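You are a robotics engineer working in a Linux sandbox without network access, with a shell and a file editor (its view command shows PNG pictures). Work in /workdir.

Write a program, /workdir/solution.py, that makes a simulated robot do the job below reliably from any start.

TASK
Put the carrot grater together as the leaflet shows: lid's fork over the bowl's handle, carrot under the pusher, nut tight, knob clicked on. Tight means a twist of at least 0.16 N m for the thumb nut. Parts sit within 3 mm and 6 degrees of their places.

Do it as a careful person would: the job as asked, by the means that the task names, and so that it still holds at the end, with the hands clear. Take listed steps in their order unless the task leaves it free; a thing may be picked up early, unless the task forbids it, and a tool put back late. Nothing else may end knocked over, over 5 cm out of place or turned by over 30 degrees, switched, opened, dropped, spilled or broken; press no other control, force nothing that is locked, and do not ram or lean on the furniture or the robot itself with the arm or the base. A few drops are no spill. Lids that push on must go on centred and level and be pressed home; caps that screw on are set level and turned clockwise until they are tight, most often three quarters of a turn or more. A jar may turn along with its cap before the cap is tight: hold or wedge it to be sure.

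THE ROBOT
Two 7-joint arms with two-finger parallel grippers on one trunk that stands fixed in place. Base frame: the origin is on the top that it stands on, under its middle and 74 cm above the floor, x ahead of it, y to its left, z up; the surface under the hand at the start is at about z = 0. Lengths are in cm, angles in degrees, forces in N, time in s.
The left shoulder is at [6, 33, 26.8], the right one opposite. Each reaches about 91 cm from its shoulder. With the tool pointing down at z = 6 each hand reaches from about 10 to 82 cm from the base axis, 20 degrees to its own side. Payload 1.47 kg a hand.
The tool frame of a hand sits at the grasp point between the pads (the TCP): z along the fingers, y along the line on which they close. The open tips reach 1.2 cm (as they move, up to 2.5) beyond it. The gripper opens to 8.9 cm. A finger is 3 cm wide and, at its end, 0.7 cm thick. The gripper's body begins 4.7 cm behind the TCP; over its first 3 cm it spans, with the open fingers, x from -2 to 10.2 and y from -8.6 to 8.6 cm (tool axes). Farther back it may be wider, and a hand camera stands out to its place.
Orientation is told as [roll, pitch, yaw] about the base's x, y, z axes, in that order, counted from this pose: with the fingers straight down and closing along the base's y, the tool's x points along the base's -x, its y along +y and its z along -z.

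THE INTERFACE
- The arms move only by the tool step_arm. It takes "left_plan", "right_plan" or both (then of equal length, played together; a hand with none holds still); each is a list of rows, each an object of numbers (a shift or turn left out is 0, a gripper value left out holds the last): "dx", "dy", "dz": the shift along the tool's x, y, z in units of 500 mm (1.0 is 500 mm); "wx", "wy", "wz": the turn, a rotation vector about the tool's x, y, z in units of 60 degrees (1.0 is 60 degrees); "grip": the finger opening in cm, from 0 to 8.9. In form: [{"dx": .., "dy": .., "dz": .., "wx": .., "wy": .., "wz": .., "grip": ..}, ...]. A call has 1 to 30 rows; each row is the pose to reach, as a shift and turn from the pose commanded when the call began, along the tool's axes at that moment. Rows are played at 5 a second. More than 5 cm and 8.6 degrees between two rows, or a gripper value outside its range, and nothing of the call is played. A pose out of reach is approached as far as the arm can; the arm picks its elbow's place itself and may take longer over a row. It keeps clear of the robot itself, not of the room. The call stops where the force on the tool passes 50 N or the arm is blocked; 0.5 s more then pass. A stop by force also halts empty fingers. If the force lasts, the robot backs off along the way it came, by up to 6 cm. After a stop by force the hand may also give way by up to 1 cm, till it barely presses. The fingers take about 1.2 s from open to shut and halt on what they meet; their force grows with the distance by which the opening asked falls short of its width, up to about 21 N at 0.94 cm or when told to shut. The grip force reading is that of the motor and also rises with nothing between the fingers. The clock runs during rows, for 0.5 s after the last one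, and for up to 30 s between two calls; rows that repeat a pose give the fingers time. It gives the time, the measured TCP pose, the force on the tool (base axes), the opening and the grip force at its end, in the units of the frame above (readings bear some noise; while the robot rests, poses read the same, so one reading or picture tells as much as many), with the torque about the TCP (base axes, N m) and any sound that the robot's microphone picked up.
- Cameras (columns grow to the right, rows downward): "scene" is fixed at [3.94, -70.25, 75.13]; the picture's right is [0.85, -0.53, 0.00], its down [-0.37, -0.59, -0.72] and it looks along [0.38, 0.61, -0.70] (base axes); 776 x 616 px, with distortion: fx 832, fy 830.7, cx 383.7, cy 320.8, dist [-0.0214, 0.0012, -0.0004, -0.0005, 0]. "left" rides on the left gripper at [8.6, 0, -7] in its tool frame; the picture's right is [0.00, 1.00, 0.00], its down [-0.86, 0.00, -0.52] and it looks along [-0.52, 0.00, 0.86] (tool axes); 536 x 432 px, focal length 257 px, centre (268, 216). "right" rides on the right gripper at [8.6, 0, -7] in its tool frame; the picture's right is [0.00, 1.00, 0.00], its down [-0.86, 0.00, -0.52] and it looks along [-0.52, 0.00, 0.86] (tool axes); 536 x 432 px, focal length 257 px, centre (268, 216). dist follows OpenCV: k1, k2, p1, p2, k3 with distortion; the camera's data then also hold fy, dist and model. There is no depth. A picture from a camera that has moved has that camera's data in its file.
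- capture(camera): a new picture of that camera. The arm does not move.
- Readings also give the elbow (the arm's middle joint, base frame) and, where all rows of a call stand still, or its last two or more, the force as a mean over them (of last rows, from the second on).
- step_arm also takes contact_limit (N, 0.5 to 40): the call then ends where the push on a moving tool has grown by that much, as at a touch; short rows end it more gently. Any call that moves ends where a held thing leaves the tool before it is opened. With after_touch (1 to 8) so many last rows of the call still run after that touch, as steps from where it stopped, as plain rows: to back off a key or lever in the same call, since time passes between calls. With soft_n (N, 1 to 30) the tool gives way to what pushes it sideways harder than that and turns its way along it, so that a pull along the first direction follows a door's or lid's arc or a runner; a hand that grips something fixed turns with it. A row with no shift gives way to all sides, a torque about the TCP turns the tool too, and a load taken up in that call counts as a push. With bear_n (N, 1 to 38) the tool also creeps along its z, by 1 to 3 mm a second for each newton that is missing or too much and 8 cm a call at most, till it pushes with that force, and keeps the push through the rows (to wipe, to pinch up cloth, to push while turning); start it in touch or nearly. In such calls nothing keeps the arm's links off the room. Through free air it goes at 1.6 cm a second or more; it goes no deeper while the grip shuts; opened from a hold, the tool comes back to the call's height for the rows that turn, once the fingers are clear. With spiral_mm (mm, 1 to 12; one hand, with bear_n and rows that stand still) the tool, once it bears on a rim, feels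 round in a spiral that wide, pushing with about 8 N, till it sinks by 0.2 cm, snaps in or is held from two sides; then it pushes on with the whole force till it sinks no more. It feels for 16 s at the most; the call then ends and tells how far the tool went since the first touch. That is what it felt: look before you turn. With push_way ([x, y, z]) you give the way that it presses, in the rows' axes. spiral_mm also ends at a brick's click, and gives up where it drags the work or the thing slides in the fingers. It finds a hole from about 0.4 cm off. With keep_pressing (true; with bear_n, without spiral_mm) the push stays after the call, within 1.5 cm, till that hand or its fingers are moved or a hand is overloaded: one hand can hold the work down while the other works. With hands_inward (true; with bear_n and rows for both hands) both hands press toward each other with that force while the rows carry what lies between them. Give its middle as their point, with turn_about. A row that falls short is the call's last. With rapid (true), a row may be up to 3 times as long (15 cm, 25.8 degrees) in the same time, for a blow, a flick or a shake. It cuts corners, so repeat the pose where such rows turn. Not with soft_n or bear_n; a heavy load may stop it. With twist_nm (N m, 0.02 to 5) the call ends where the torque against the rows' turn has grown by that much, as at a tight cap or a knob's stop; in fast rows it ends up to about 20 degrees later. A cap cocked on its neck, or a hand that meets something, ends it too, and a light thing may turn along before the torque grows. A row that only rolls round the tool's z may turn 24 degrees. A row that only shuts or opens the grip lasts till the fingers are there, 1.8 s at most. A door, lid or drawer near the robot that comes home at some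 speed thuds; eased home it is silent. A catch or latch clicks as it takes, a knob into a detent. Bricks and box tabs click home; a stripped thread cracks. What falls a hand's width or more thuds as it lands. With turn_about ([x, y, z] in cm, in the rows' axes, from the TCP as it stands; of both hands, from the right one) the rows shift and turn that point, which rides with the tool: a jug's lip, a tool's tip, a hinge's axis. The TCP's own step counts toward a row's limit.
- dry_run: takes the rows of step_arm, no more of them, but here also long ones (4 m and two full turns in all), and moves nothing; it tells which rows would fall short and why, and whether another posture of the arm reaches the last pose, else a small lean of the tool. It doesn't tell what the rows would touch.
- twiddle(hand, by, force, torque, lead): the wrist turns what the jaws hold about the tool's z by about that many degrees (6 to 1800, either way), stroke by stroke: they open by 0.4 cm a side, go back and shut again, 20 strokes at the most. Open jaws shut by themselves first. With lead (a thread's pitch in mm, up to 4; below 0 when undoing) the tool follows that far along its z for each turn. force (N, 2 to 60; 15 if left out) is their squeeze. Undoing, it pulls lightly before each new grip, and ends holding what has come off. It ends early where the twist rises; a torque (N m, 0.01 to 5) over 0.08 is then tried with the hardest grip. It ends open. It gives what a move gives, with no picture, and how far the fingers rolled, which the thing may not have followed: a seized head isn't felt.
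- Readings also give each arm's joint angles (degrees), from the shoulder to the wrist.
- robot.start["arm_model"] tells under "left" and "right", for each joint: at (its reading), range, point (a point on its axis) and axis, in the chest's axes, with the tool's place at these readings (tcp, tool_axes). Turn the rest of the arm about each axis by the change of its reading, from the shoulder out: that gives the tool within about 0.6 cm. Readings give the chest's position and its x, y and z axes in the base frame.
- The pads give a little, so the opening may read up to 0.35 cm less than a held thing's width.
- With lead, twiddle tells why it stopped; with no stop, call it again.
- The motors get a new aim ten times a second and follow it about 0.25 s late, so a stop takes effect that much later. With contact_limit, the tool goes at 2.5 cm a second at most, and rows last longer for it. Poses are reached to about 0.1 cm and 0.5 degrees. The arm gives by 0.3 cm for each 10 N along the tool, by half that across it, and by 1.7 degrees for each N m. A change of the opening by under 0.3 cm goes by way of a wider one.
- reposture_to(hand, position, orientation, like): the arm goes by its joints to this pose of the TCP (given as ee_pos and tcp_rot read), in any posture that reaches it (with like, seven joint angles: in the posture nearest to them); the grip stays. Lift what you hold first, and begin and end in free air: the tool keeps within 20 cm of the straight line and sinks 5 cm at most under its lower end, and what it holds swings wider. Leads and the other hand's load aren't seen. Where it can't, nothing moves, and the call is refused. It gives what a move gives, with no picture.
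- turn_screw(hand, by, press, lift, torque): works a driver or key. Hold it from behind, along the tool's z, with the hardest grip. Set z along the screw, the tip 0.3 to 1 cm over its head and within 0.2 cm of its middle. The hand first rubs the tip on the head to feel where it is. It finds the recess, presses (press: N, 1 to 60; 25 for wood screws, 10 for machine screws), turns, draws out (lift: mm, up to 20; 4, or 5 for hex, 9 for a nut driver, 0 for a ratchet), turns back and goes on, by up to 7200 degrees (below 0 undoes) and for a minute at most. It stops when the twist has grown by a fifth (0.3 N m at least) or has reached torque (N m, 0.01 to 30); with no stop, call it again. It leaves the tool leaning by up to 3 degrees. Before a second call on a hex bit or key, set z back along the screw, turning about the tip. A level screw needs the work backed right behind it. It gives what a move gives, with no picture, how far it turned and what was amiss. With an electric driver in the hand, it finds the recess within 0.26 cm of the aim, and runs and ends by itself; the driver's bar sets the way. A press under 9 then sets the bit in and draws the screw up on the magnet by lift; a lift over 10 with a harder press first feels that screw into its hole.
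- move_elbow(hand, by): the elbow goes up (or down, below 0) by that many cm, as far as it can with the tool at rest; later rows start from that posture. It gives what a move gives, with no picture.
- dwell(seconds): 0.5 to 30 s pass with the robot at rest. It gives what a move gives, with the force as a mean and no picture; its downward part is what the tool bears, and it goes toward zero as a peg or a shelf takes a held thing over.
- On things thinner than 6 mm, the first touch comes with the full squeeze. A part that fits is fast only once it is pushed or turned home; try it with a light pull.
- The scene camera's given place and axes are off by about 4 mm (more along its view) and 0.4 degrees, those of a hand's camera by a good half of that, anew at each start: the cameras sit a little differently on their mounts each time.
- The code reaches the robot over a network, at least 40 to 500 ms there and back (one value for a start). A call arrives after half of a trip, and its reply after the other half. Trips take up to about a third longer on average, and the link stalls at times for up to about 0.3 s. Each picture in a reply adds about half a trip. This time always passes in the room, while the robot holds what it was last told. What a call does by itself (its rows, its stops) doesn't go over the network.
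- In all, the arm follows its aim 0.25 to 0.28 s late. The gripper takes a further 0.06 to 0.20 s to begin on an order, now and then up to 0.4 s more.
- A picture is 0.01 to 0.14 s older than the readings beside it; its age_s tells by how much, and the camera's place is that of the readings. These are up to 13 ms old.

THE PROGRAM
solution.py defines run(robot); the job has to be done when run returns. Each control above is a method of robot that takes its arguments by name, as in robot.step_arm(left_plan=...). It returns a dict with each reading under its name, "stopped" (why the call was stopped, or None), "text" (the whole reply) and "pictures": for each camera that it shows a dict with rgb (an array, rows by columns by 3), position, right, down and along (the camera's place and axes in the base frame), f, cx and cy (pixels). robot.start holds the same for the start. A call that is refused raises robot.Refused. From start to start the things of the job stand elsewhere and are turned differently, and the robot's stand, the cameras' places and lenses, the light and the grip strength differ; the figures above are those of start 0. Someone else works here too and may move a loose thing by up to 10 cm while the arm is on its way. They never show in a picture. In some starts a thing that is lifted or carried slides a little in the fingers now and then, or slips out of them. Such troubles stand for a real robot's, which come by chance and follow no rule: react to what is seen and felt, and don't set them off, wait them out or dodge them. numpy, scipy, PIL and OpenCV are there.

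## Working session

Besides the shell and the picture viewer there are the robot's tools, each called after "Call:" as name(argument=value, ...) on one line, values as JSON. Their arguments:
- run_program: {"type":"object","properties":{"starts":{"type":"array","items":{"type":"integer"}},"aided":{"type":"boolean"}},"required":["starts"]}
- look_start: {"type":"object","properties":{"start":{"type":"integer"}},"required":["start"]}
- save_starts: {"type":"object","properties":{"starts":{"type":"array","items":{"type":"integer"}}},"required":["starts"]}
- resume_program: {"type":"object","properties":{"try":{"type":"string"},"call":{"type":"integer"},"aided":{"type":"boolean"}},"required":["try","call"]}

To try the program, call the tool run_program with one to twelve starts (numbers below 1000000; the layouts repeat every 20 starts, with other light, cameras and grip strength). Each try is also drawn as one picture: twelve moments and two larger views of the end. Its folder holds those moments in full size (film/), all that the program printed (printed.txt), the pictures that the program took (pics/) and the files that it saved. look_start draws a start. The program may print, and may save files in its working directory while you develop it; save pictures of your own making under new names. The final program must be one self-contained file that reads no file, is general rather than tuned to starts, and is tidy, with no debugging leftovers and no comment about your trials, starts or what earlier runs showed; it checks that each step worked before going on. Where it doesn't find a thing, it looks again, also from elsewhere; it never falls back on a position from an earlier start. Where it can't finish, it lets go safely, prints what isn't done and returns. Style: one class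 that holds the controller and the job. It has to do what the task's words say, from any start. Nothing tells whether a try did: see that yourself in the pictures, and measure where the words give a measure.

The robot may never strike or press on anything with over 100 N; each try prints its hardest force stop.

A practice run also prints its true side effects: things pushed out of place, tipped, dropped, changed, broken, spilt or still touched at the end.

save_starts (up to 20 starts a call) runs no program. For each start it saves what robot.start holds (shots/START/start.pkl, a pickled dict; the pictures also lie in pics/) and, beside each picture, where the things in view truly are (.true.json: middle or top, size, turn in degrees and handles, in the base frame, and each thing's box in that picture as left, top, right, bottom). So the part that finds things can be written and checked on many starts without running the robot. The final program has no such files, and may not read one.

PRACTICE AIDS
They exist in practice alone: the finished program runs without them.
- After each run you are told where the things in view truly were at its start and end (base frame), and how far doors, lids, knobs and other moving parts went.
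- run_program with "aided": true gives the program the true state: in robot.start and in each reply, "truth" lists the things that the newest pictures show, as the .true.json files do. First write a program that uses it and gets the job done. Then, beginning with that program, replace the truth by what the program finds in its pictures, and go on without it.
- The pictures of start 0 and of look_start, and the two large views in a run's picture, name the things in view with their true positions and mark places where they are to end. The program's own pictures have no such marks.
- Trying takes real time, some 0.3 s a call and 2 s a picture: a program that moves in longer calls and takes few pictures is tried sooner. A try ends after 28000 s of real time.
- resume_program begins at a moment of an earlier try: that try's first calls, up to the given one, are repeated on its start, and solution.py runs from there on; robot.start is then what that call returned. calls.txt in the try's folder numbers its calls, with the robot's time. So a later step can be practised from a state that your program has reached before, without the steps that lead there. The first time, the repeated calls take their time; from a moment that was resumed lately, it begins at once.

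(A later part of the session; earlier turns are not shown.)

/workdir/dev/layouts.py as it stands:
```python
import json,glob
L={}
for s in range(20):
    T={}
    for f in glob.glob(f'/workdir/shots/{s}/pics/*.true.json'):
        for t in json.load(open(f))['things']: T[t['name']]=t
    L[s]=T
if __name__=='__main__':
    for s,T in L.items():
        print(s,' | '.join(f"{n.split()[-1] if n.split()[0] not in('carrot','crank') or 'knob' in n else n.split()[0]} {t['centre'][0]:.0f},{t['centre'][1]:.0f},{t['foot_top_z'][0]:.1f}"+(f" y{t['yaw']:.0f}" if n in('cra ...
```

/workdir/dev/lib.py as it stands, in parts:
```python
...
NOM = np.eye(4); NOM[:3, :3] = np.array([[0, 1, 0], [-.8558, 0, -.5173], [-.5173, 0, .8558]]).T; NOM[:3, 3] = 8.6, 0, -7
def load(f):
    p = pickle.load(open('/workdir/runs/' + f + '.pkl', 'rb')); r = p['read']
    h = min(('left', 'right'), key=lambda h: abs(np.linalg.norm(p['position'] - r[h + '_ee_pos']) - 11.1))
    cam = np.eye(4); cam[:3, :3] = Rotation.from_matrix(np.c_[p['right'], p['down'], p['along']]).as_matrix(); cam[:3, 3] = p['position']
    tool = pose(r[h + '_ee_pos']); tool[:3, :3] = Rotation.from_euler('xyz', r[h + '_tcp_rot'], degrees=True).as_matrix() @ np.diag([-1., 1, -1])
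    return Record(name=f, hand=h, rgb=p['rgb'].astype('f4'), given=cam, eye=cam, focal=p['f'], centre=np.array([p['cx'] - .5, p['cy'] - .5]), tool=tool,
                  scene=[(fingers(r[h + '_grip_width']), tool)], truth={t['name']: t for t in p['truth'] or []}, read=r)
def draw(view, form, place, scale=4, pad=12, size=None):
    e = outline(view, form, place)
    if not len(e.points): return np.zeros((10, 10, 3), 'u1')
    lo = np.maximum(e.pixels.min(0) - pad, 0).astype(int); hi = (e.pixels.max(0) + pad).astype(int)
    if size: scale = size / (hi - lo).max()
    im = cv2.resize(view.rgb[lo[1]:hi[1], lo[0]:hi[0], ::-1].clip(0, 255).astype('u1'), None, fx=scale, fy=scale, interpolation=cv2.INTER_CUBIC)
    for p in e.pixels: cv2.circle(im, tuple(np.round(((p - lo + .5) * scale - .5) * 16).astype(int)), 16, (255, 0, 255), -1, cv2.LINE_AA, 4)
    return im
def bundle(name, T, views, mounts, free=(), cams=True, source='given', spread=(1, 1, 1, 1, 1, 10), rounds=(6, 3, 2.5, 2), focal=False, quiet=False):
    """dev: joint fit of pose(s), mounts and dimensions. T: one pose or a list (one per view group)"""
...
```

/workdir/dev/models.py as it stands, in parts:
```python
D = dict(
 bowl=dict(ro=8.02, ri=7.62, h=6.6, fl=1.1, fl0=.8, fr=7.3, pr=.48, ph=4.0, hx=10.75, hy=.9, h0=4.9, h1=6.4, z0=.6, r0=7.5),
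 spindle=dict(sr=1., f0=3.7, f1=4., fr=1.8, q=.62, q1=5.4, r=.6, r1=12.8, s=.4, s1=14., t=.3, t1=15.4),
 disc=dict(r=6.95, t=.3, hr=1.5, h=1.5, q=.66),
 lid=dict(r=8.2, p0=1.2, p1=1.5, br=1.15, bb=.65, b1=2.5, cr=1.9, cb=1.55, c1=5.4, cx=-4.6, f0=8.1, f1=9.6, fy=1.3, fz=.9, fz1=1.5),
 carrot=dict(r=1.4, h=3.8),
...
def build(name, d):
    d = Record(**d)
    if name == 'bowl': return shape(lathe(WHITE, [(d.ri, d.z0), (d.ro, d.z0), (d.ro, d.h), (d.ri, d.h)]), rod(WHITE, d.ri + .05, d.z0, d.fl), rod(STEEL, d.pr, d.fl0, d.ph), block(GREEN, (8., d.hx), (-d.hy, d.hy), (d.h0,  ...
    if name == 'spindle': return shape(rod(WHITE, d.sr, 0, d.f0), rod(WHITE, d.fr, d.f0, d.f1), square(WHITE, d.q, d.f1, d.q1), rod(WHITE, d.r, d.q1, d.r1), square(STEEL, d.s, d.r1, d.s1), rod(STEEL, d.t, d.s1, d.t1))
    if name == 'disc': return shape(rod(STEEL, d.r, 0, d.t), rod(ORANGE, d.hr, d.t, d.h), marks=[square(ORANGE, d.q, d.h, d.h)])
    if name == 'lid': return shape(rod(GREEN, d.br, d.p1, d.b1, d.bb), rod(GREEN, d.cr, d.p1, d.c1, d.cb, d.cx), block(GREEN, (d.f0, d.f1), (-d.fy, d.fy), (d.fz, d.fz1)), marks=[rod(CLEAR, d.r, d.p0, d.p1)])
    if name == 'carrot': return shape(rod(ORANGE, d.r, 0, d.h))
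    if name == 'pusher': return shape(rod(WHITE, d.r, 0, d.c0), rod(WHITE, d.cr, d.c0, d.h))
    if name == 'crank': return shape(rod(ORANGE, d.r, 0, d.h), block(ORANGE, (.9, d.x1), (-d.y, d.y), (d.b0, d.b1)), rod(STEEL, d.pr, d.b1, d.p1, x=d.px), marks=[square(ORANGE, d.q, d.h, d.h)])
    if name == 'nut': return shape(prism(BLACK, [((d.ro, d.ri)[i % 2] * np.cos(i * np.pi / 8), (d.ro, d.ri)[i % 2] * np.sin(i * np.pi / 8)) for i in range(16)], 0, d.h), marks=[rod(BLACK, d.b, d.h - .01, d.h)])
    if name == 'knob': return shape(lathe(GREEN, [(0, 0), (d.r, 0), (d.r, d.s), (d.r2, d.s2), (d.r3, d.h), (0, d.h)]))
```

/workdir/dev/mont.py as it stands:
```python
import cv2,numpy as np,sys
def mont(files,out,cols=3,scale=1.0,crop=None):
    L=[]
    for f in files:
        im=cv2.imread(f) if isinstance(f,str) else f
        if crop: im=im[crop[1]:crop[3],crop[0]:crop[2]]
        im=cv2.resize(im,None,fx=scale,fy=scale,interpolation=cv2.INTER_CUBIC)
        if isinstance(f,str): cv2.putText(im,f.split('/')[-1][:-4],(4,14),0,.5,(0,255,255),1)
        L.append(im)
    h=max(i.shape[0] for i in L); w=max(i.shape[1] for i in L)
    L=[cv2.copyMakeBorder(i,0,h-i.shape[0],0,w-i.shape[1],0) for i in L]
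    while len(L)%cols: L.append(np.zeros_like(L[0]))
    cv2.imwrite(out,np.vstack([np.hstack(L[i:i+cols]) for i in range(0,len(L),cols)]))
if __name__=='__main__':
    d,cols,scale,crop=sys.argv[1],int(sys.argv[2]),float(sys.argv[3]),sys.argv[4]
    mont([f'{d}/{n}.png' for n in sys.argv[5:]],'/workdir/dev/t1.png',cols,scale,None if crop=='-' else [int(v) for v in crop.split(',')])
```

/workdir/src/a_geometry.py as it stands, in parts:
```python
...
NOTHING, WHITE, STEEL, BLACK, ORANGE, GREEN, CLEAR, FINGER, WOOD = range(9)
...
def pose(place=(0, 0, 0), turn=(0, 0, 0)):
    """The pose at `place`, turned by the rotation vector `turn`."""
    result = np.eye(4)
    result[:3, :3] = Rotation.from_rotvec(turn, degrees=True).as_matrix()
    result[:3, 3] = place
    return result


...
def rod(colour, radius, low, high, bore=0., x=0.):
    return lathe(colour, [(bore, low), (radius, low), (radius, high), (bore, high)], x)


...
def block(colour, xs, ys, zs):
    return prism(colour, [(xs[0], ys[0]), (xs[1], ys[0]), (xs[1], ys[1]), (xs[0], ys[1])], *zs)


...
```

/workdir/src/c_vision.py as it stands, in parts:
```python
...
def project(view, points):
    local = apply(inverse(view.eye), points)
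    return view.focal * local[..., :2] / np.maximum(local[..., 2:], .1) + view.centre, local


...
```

View /workdir/dev/over0.png

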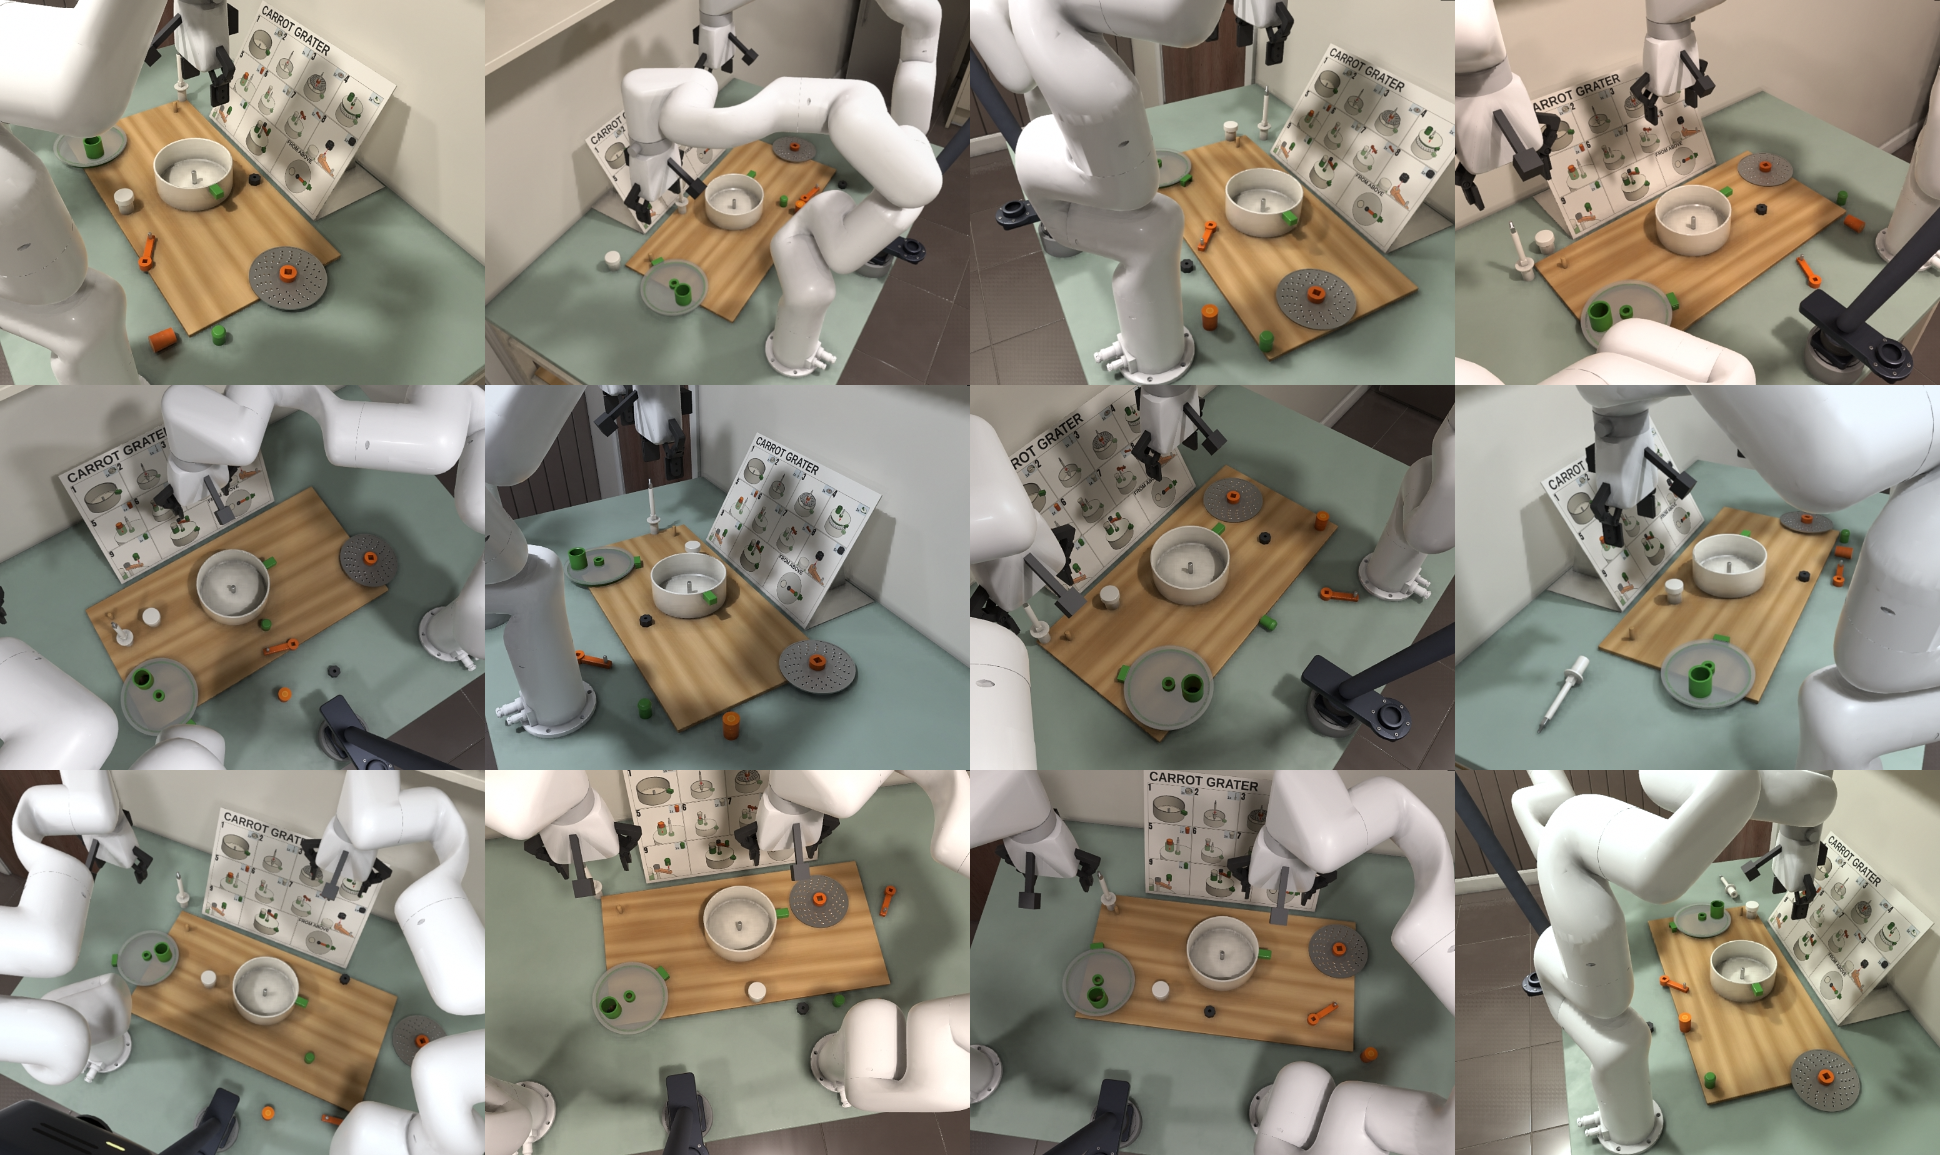

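```bash
cd /workdir; sed -i "s/{t\['foot_top_z'\]\[0\]:.1f}/{t.get('foot_top_z',[9])[0]:.1f}/; s/t\['tilt'\]/t.get('tilt',0)/g" dev/layouts.py; python3 dev/layouts.py | tail -5
python3 - <<'E'
import re
s=open('/workdir/dev/models.py').read()
s=s.replace("bowl=dict(ro=8.02, ri=7.62, h=6.6, fl=1.1, fl0=.8, fr=7.3, pr=.48, ph=4.0, hx=10.75, hy=.9, h0=4.9, h1=6.4, z0=.6, r0=7.5)","bowl=dict(ro=8.013, ri=7.634, h=6.6, fl=1.1, fl0=.8, fr=7.3, pr=.472, ph=4.01, hx=10.79, hy=.844, h0=5.135, h1=6.5, z0=.63, r0=7.5)")
open('/workdir/dev/models.py','w').write(s)
E
cat > dev/e2.py <<'E'
exec(open('/workdir/dev/lib.py').read())
M = pickle.load(open('/workdir/dev/M0.pkl','rb'))
def crop(v, c, r, size=600):
    v.eye = v.tool @ NOM @ M[v.hand]
    p, X = project(v, np.array(c, float)); h = r * v.focal / X[2]
    A = np.array([[size / (2 * h), 0, -(p[0] - h) * size / (2 * h)], [0, size / (2 * h), -(p[1] - h) * size / (2 * h)]])
    return cv2.warpAffine(v.rgb[..., ::-1].clip(0,255).astype('u1'), A, (size, size), flags=cv2.INTER_CUBIC)
if __name__ == '__main__':
    L = [crop(load('026_start0/ll%d' % i), (25.4, 27.6, 3), 11, 640) for i in range(4)] + [crop(load('004_start0/lid%d' % i), (25.4, 27.6, 3), 11, 640) for i in (40, 90)]
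    mont(L, '/workdir/dev/t1.png', 3)
E
python3 dev/e2.py
```

```text
15 carrot 23,-4,1.0 | crank 23,-28,1.0 y-80 | knob 20,-18,0.0 | lever 77,76,9.0 | spindle 52,28,1.0 | pusher 50,18,1.0 | bowl 39,-3,1.0 | lid 36,21,1.0 y-99 | disc 44,-28,1.0 | leaflet 65,-3,0.0 | nut 28,4,1.0
16 carrot 20,-31,1.0 | crank 37,-40,0.0 y-108 | knob 24,-36,0.0 | spindle 36,42,-1.8 y-140 T98 | pusher 53,25,0.0 | bowl 34,-3,1.0 | lid 30,16,1.0 y3 | disc 41,-22,1.0 | leaflet 59,-2,0.0 | nut 26,-30,1.0
17 carrot 25,-8,1.0 | crank 23,2,1.0 y24 | knob 15,-19,0.0 | spindle 55,24,0.0 | pusher 47,22,1.0 | bowl 39,-3,1.0 | lid 29,26,1.0 y33 | disc 39,-37,-0.1 T5 | leaflet 64,-2,0.0 | nut 28,-32,1.0
18 carrot 51,2,1.0 | crank 15,-7,0.0 y149 | knob 20,2,0.0 | spindle 48,15,1.0 | pusher 48,38,-1.2 y-4 T82 | bowl 39,2,1.0 | lid 35,22,1.0 y-89 | disc 31,-31,-0.1 T6 | leaflet 64,3,0.0 | nut 12,-19,0.0
19 carrot 22,-35,1.0 | crank 27,-13,1.0 y-93 | knob 20,-17,0.0 | spindle 65,24,-1.8 y48 T98 | pusher 46,28,-0.8 y-143 T82 | bowl 39,-8,1.0 | lid 36,12,1.0 y-91 | disc 39,-39,-0.2 T8 | leaflet 64,-2,0.0 | nut 23,-11,1.0
```

View /workdir/dev/t1.png

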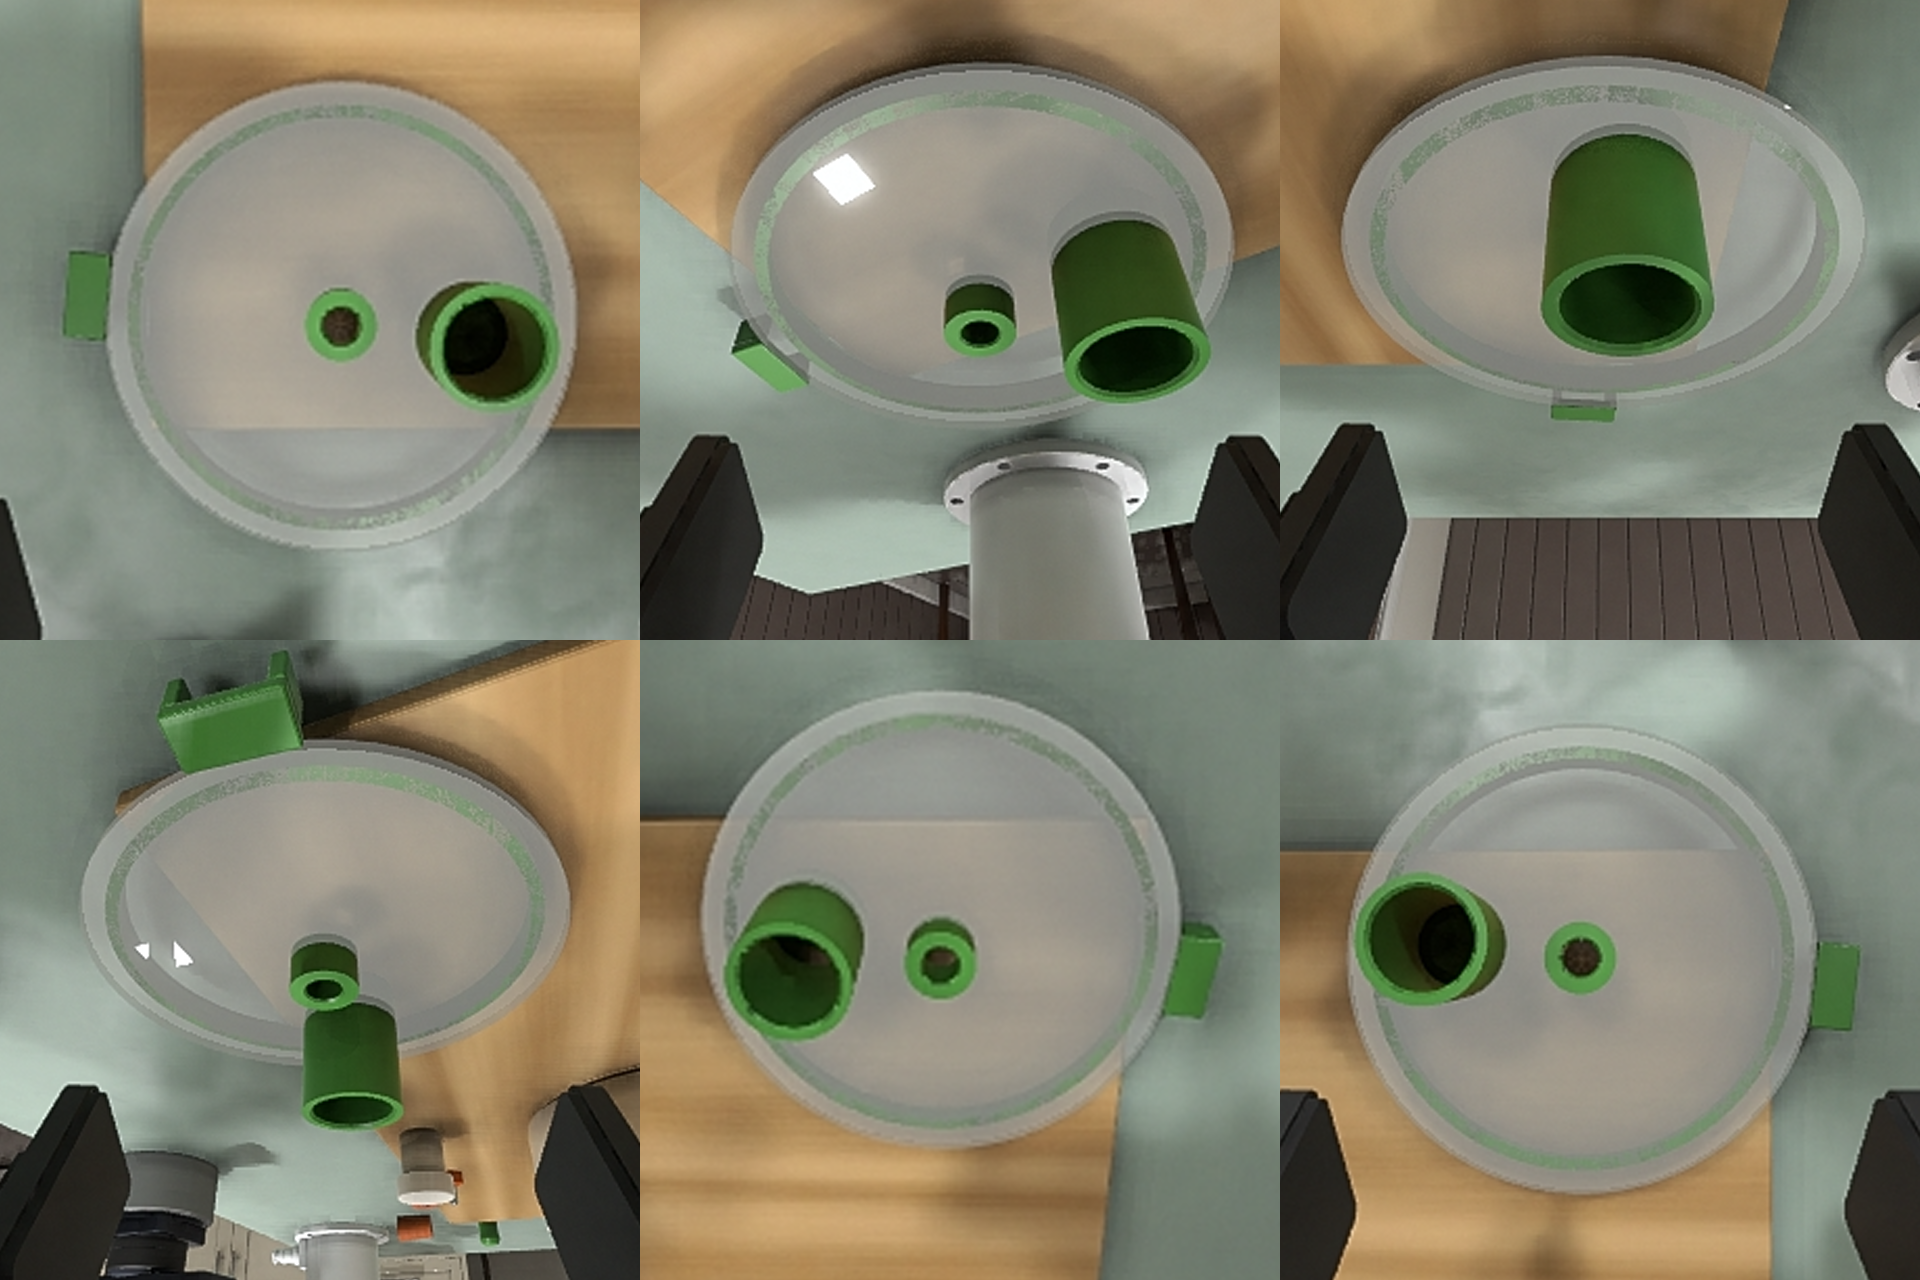

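```bash
cd /workdir; python3 - <<'E'
s=open('/workdir/dev/models.py').read()
s=s.replace("lid=dict(r=8.2, p0=1.2, p1=1.5, br=1.15, bb=.65, b1=2.5, cr=1.9, cb=1.55, c1=5.4, cx=-4.6, f0=8.1, f1=9.6, fy=1.3, fz=.9, fz1=1.5)","lid=dict(r=8.2, p0=1.2, p1=1.5, br=1.15, bb=.65, b1=2.7, cr=1.9, cb=1.55, c1=5.4, cx=-4.6, f0=8.1, f1=9.6, fy=1.5, fz=1.2, fz1=1.6, gy=1.1, g0=8.5, gz=.05)")
s=s.replace("block(GREEN, (d.f0, d.f1), (-d.fy, d.fy), (d.fz, d.fz1)), marks=[rod(CLEAR, d.r, d.p0, d.p1)])","block(GREEN, (d.f0, d.f1), (-d.fy, d.fy), (d.fz, d.fz1)), block(GREEN, (d.g0, d.f1), (d.gy, d.fy), (d.gz, d.fz)), block(GREEN, (d.g0, d.f1), (-d.fy, -d.gy), (d.gz, d.fz)), rod(CLEAR, d.r, d.p0, d.p1))")
s=s.replace("rod(GREEN, d.br, d.p1, d.b1, d.bb), rod(GREEN, d.cr, d.p1, d.c1, d.cb, d.cx)","rod(GREEN, d.br, d.p1, d.b1, d.bb), rod(GREEN, d.cr, d.p1, d.c1, d.cb, d.cx)")
open('/workdir/dev/models.py','w').write(s)
E
cat > dev/e3.py <<'E'
exec(open('/workdir/dev/lib.py').read())
M = pickle.load(open('/workdir/dev/M0.pkl','rb'))
V = [load('026_start0/ll%d' % i) for i in range(4)] + [load('004_start0/lid%d' % i) for i in (40, 90)]
T = pose((25.4, 27.6, 1), (0, 0, -96)) @ pose((-.7, 0, 0))
sp = (1, 1, .003, .01, .01, 10)
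T = bundle('lid', T, V, M, cams=False, source='tool', rounds=(10, 6), spread=sp)
T = bundle('lid', T, V, M, cams=False, free='r p0 p1 br bb b1 cr cb c1 cx f0 f1 fy fz fz1 gy g0 gz'.split(), source='tool', rounds=(6, 4, 3, 2, 2), spread=sp)
form = build('lid', D['lid'])
mont([draw(v, form, T, size=620) for v in V], 'dev/t1.png', 3)
E
python3 dev/e3.py
```

```text
lid [ 25.495  28.129   0.997   0.      0.001 -95.746]
  rms [0.691 0.28 ] [0.687 0.743 0.647 0.609 0.748 0.71 ]
lid [ 25.478  27.949   0.997  -0.002  -0.001 -95.543]
  rms [0.509 0.242] [0.528 0.487 0.462 0.47  0.539 0.571]
   r=8.151±0.002, p0=0.944±0.011, p1=1.209±0.005, br=0.809±0.006, bb=0.512±0.008, b1=2.779±0.009, cr=1.858±0.004, cb=1.545±0.005, c1=5.312±0.006, cx=-4.640±0.005, f0=8.114±0.007, f1=9.240±0.005, fy=1.462±0.005, fz=1.191±0.012, fz1=1.676±0.009, gy=1.076±0.010, g0=8.398±0.012, gz=0.254±0.023
```

View /workdir/dev/t1.png

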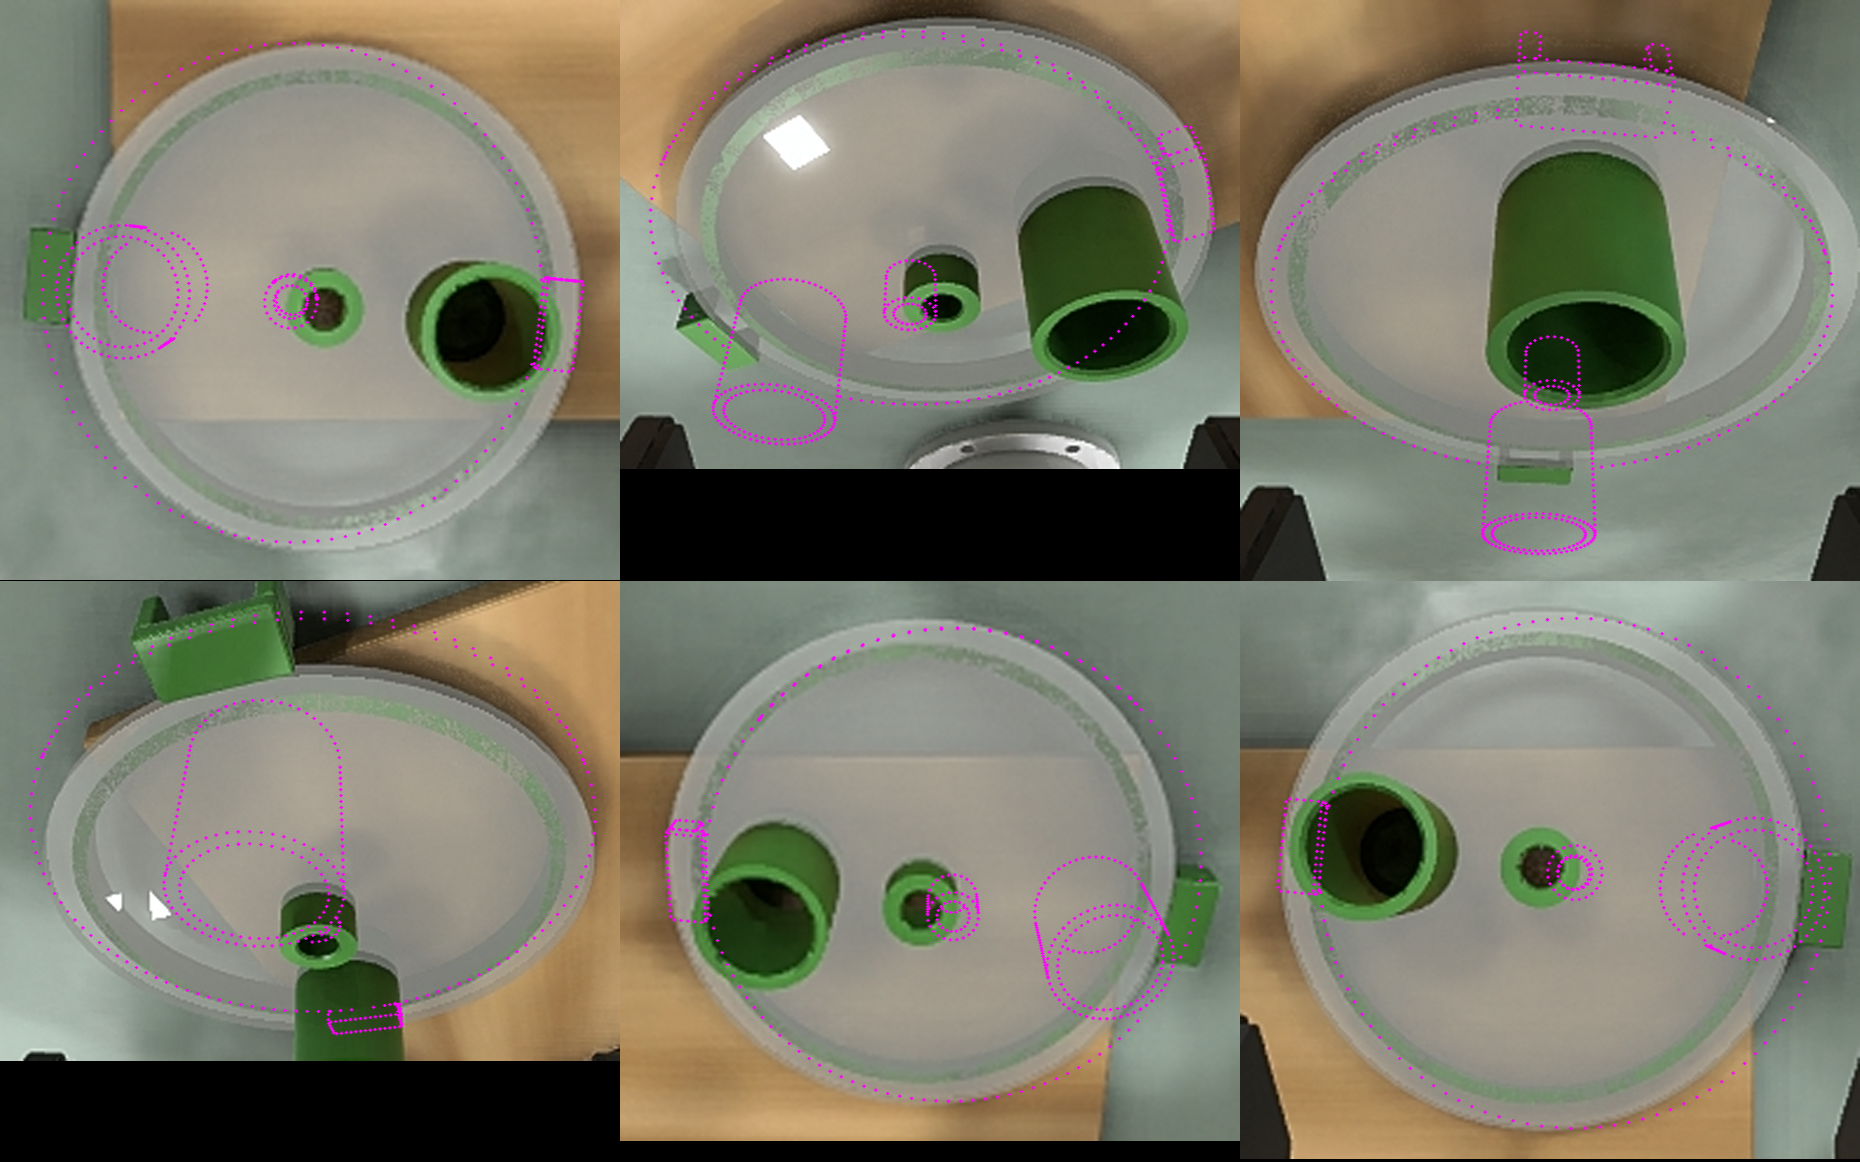

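```bash
cd /workdir; sed -i 's/(0, 0, -96))/(0, 0, 84))/' dev/e3.py; python3 dev/e3.py
```

```text
lid [25.306 26.912  1.004 -0.002 -0.012 83.827]
  rms [0.428 0.775] [0.418 0.387 0.496 0.378 0.4   0.492]
lid [25.292 26.915  1.004 -0.012 -0.014 83.66 ]
  rms [0.35 0.77] [0.361 0.276 0.304 0.33  0.395 0.437]
   r=8.250±0.002, p0=1.246±0.009, p1=1.233±0.005, br=1.193±0.004, bb=0.668±0.005, b1=2.823±0.007, cr=1.949±0.002, cb=1.627±0.003, c1=5.457±0.004, cx=-4.624±0.003, f0=8.137±0.006, f1=9.629±0.005, fy=1.491±0.004, fz=1.295±0.013, fz1=1.618±0.007, gy=1.094±0.009, g0=8.512±0.026, gz=0.078±0.022
```

View /workdir/dev/t1.png

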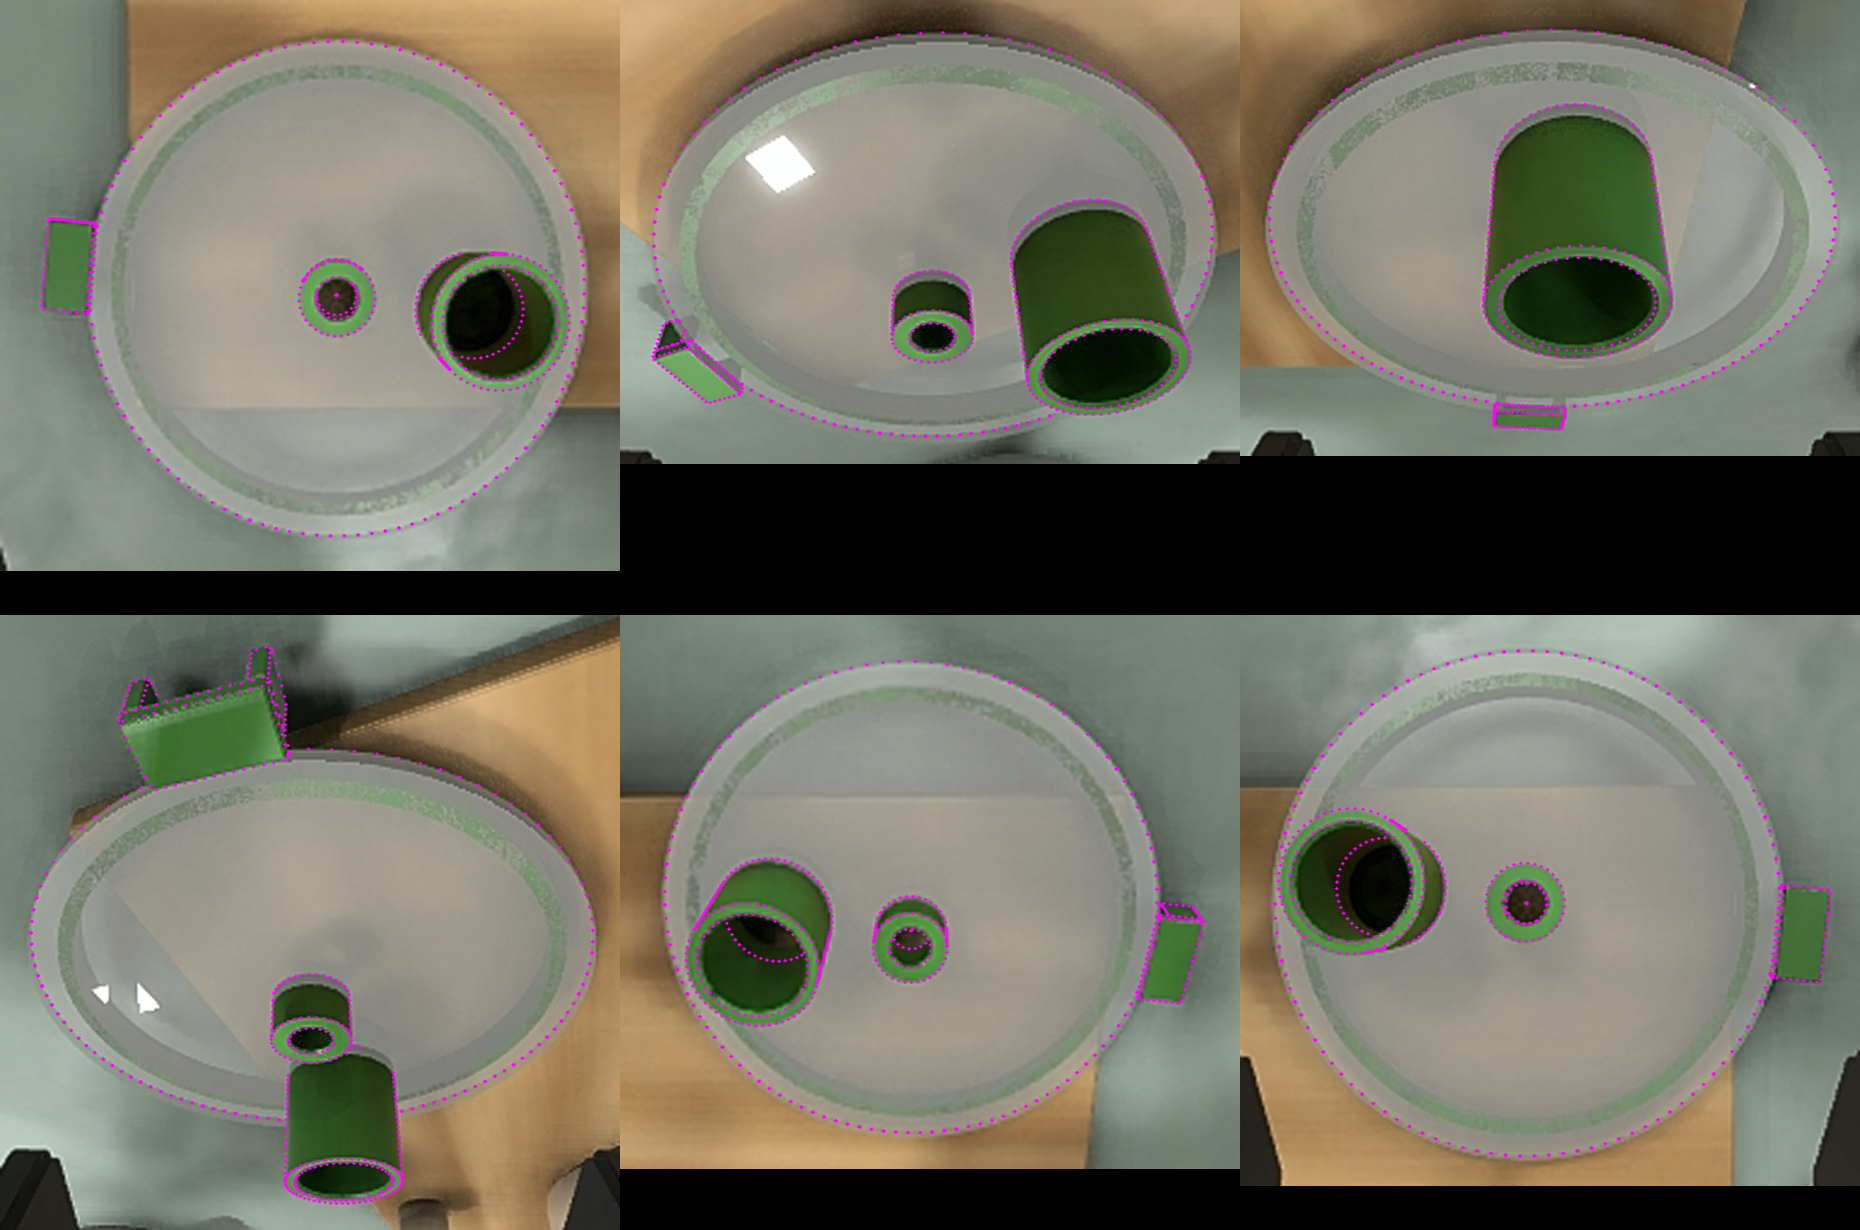

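```bash
cd /workdir; sed -i 's/lid=dict(.*/lid=dict(r=8.25, p0=1.23, p1=1.62, br=1.19, bb=.668, b1=2.82, cr=1.95, cb=1.627, c1=5.45, cx=-4.62, f0=8.14, f1=9.63, fy=1.49, fz=1.25, fz1=1.62, gy=1.09, g0=8.5, gz=.05),/' dev/models.py; sed -i 's/rounds=(10, 6), spread/rounds=(4,3), spread/; s/rounds=(6, 4, 3, 2, 2)/rounds=(2, 2, 2)/' dev/e3.py; python3 dev/e3.py
cat > dev/e4.py <<'E'
exec(open('/workdir/dev/e2.py').read().split("if __name__")[0])
L = [crop(load('026_start0/ra%d' % i), (22.9, -9, 2), 5, 480) for i in range(3)] + [crop(load('004_start0/arm40'), (22.9, -9, 2), 5, 480)]
L += [crop(load('026_start0/rd%d' % i), (41.7, -26.9, 2), 3, 480) for i in range(3)] + [crop(load('004_start0/disc40'), (41.7, -26.9, 2), 8, 480)]
L += [crop(load('026_start0/rn%d' % i), (50.5, -2.7, 1.7), 2.2, 480) for i in range(2)] + [crop(load('026_start0/rk%d' % i), (25.2, -30.8, 1.5), 2.5, 480) for i in range(2)]
L += [crop(load('026_start0/lp%d' % i), (24.1, 3.8, 3.2), 3.5, 480) for i in range(3)] + [crop(load('004_start0/spin40'), (52.2, 33.5, 8.7), 9, 480)]
mont(L, '/workdir/dev/t1.png', 4)
E
python3 dev/e4.py
```

```text
lid [25.284 26.916  1.001 -0.006  0.    83.667]
  rms [0.333 0.773] [0.404 0.251 0.284 0.299 0.337 0.42 ]
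lid [25.286 26.913  1.001 -0.007 -0.003 83.659]
  rms [0.325 0.784] [0.383 0.257 0.296 0.308 0.313 0.396]
   r=8.228±0.002, p0=1.201±0.009, p1=1.613±0.004, br=1.195±0.004, bb=0.665±0.005, b1=2.820±0.007, cr=1.951±0.002, cb=1.621±0.003, c1=5.456±0.004, cx=-4.615±0.003, f0=8.138±0.006, f1=9.632±0.005, fy=1.484±0.004, fz=1.295±0.013, fz1=1.623±0.007, gy=1.107±0.009, g0=8.423±0.031, gz=0.070±0.023
```

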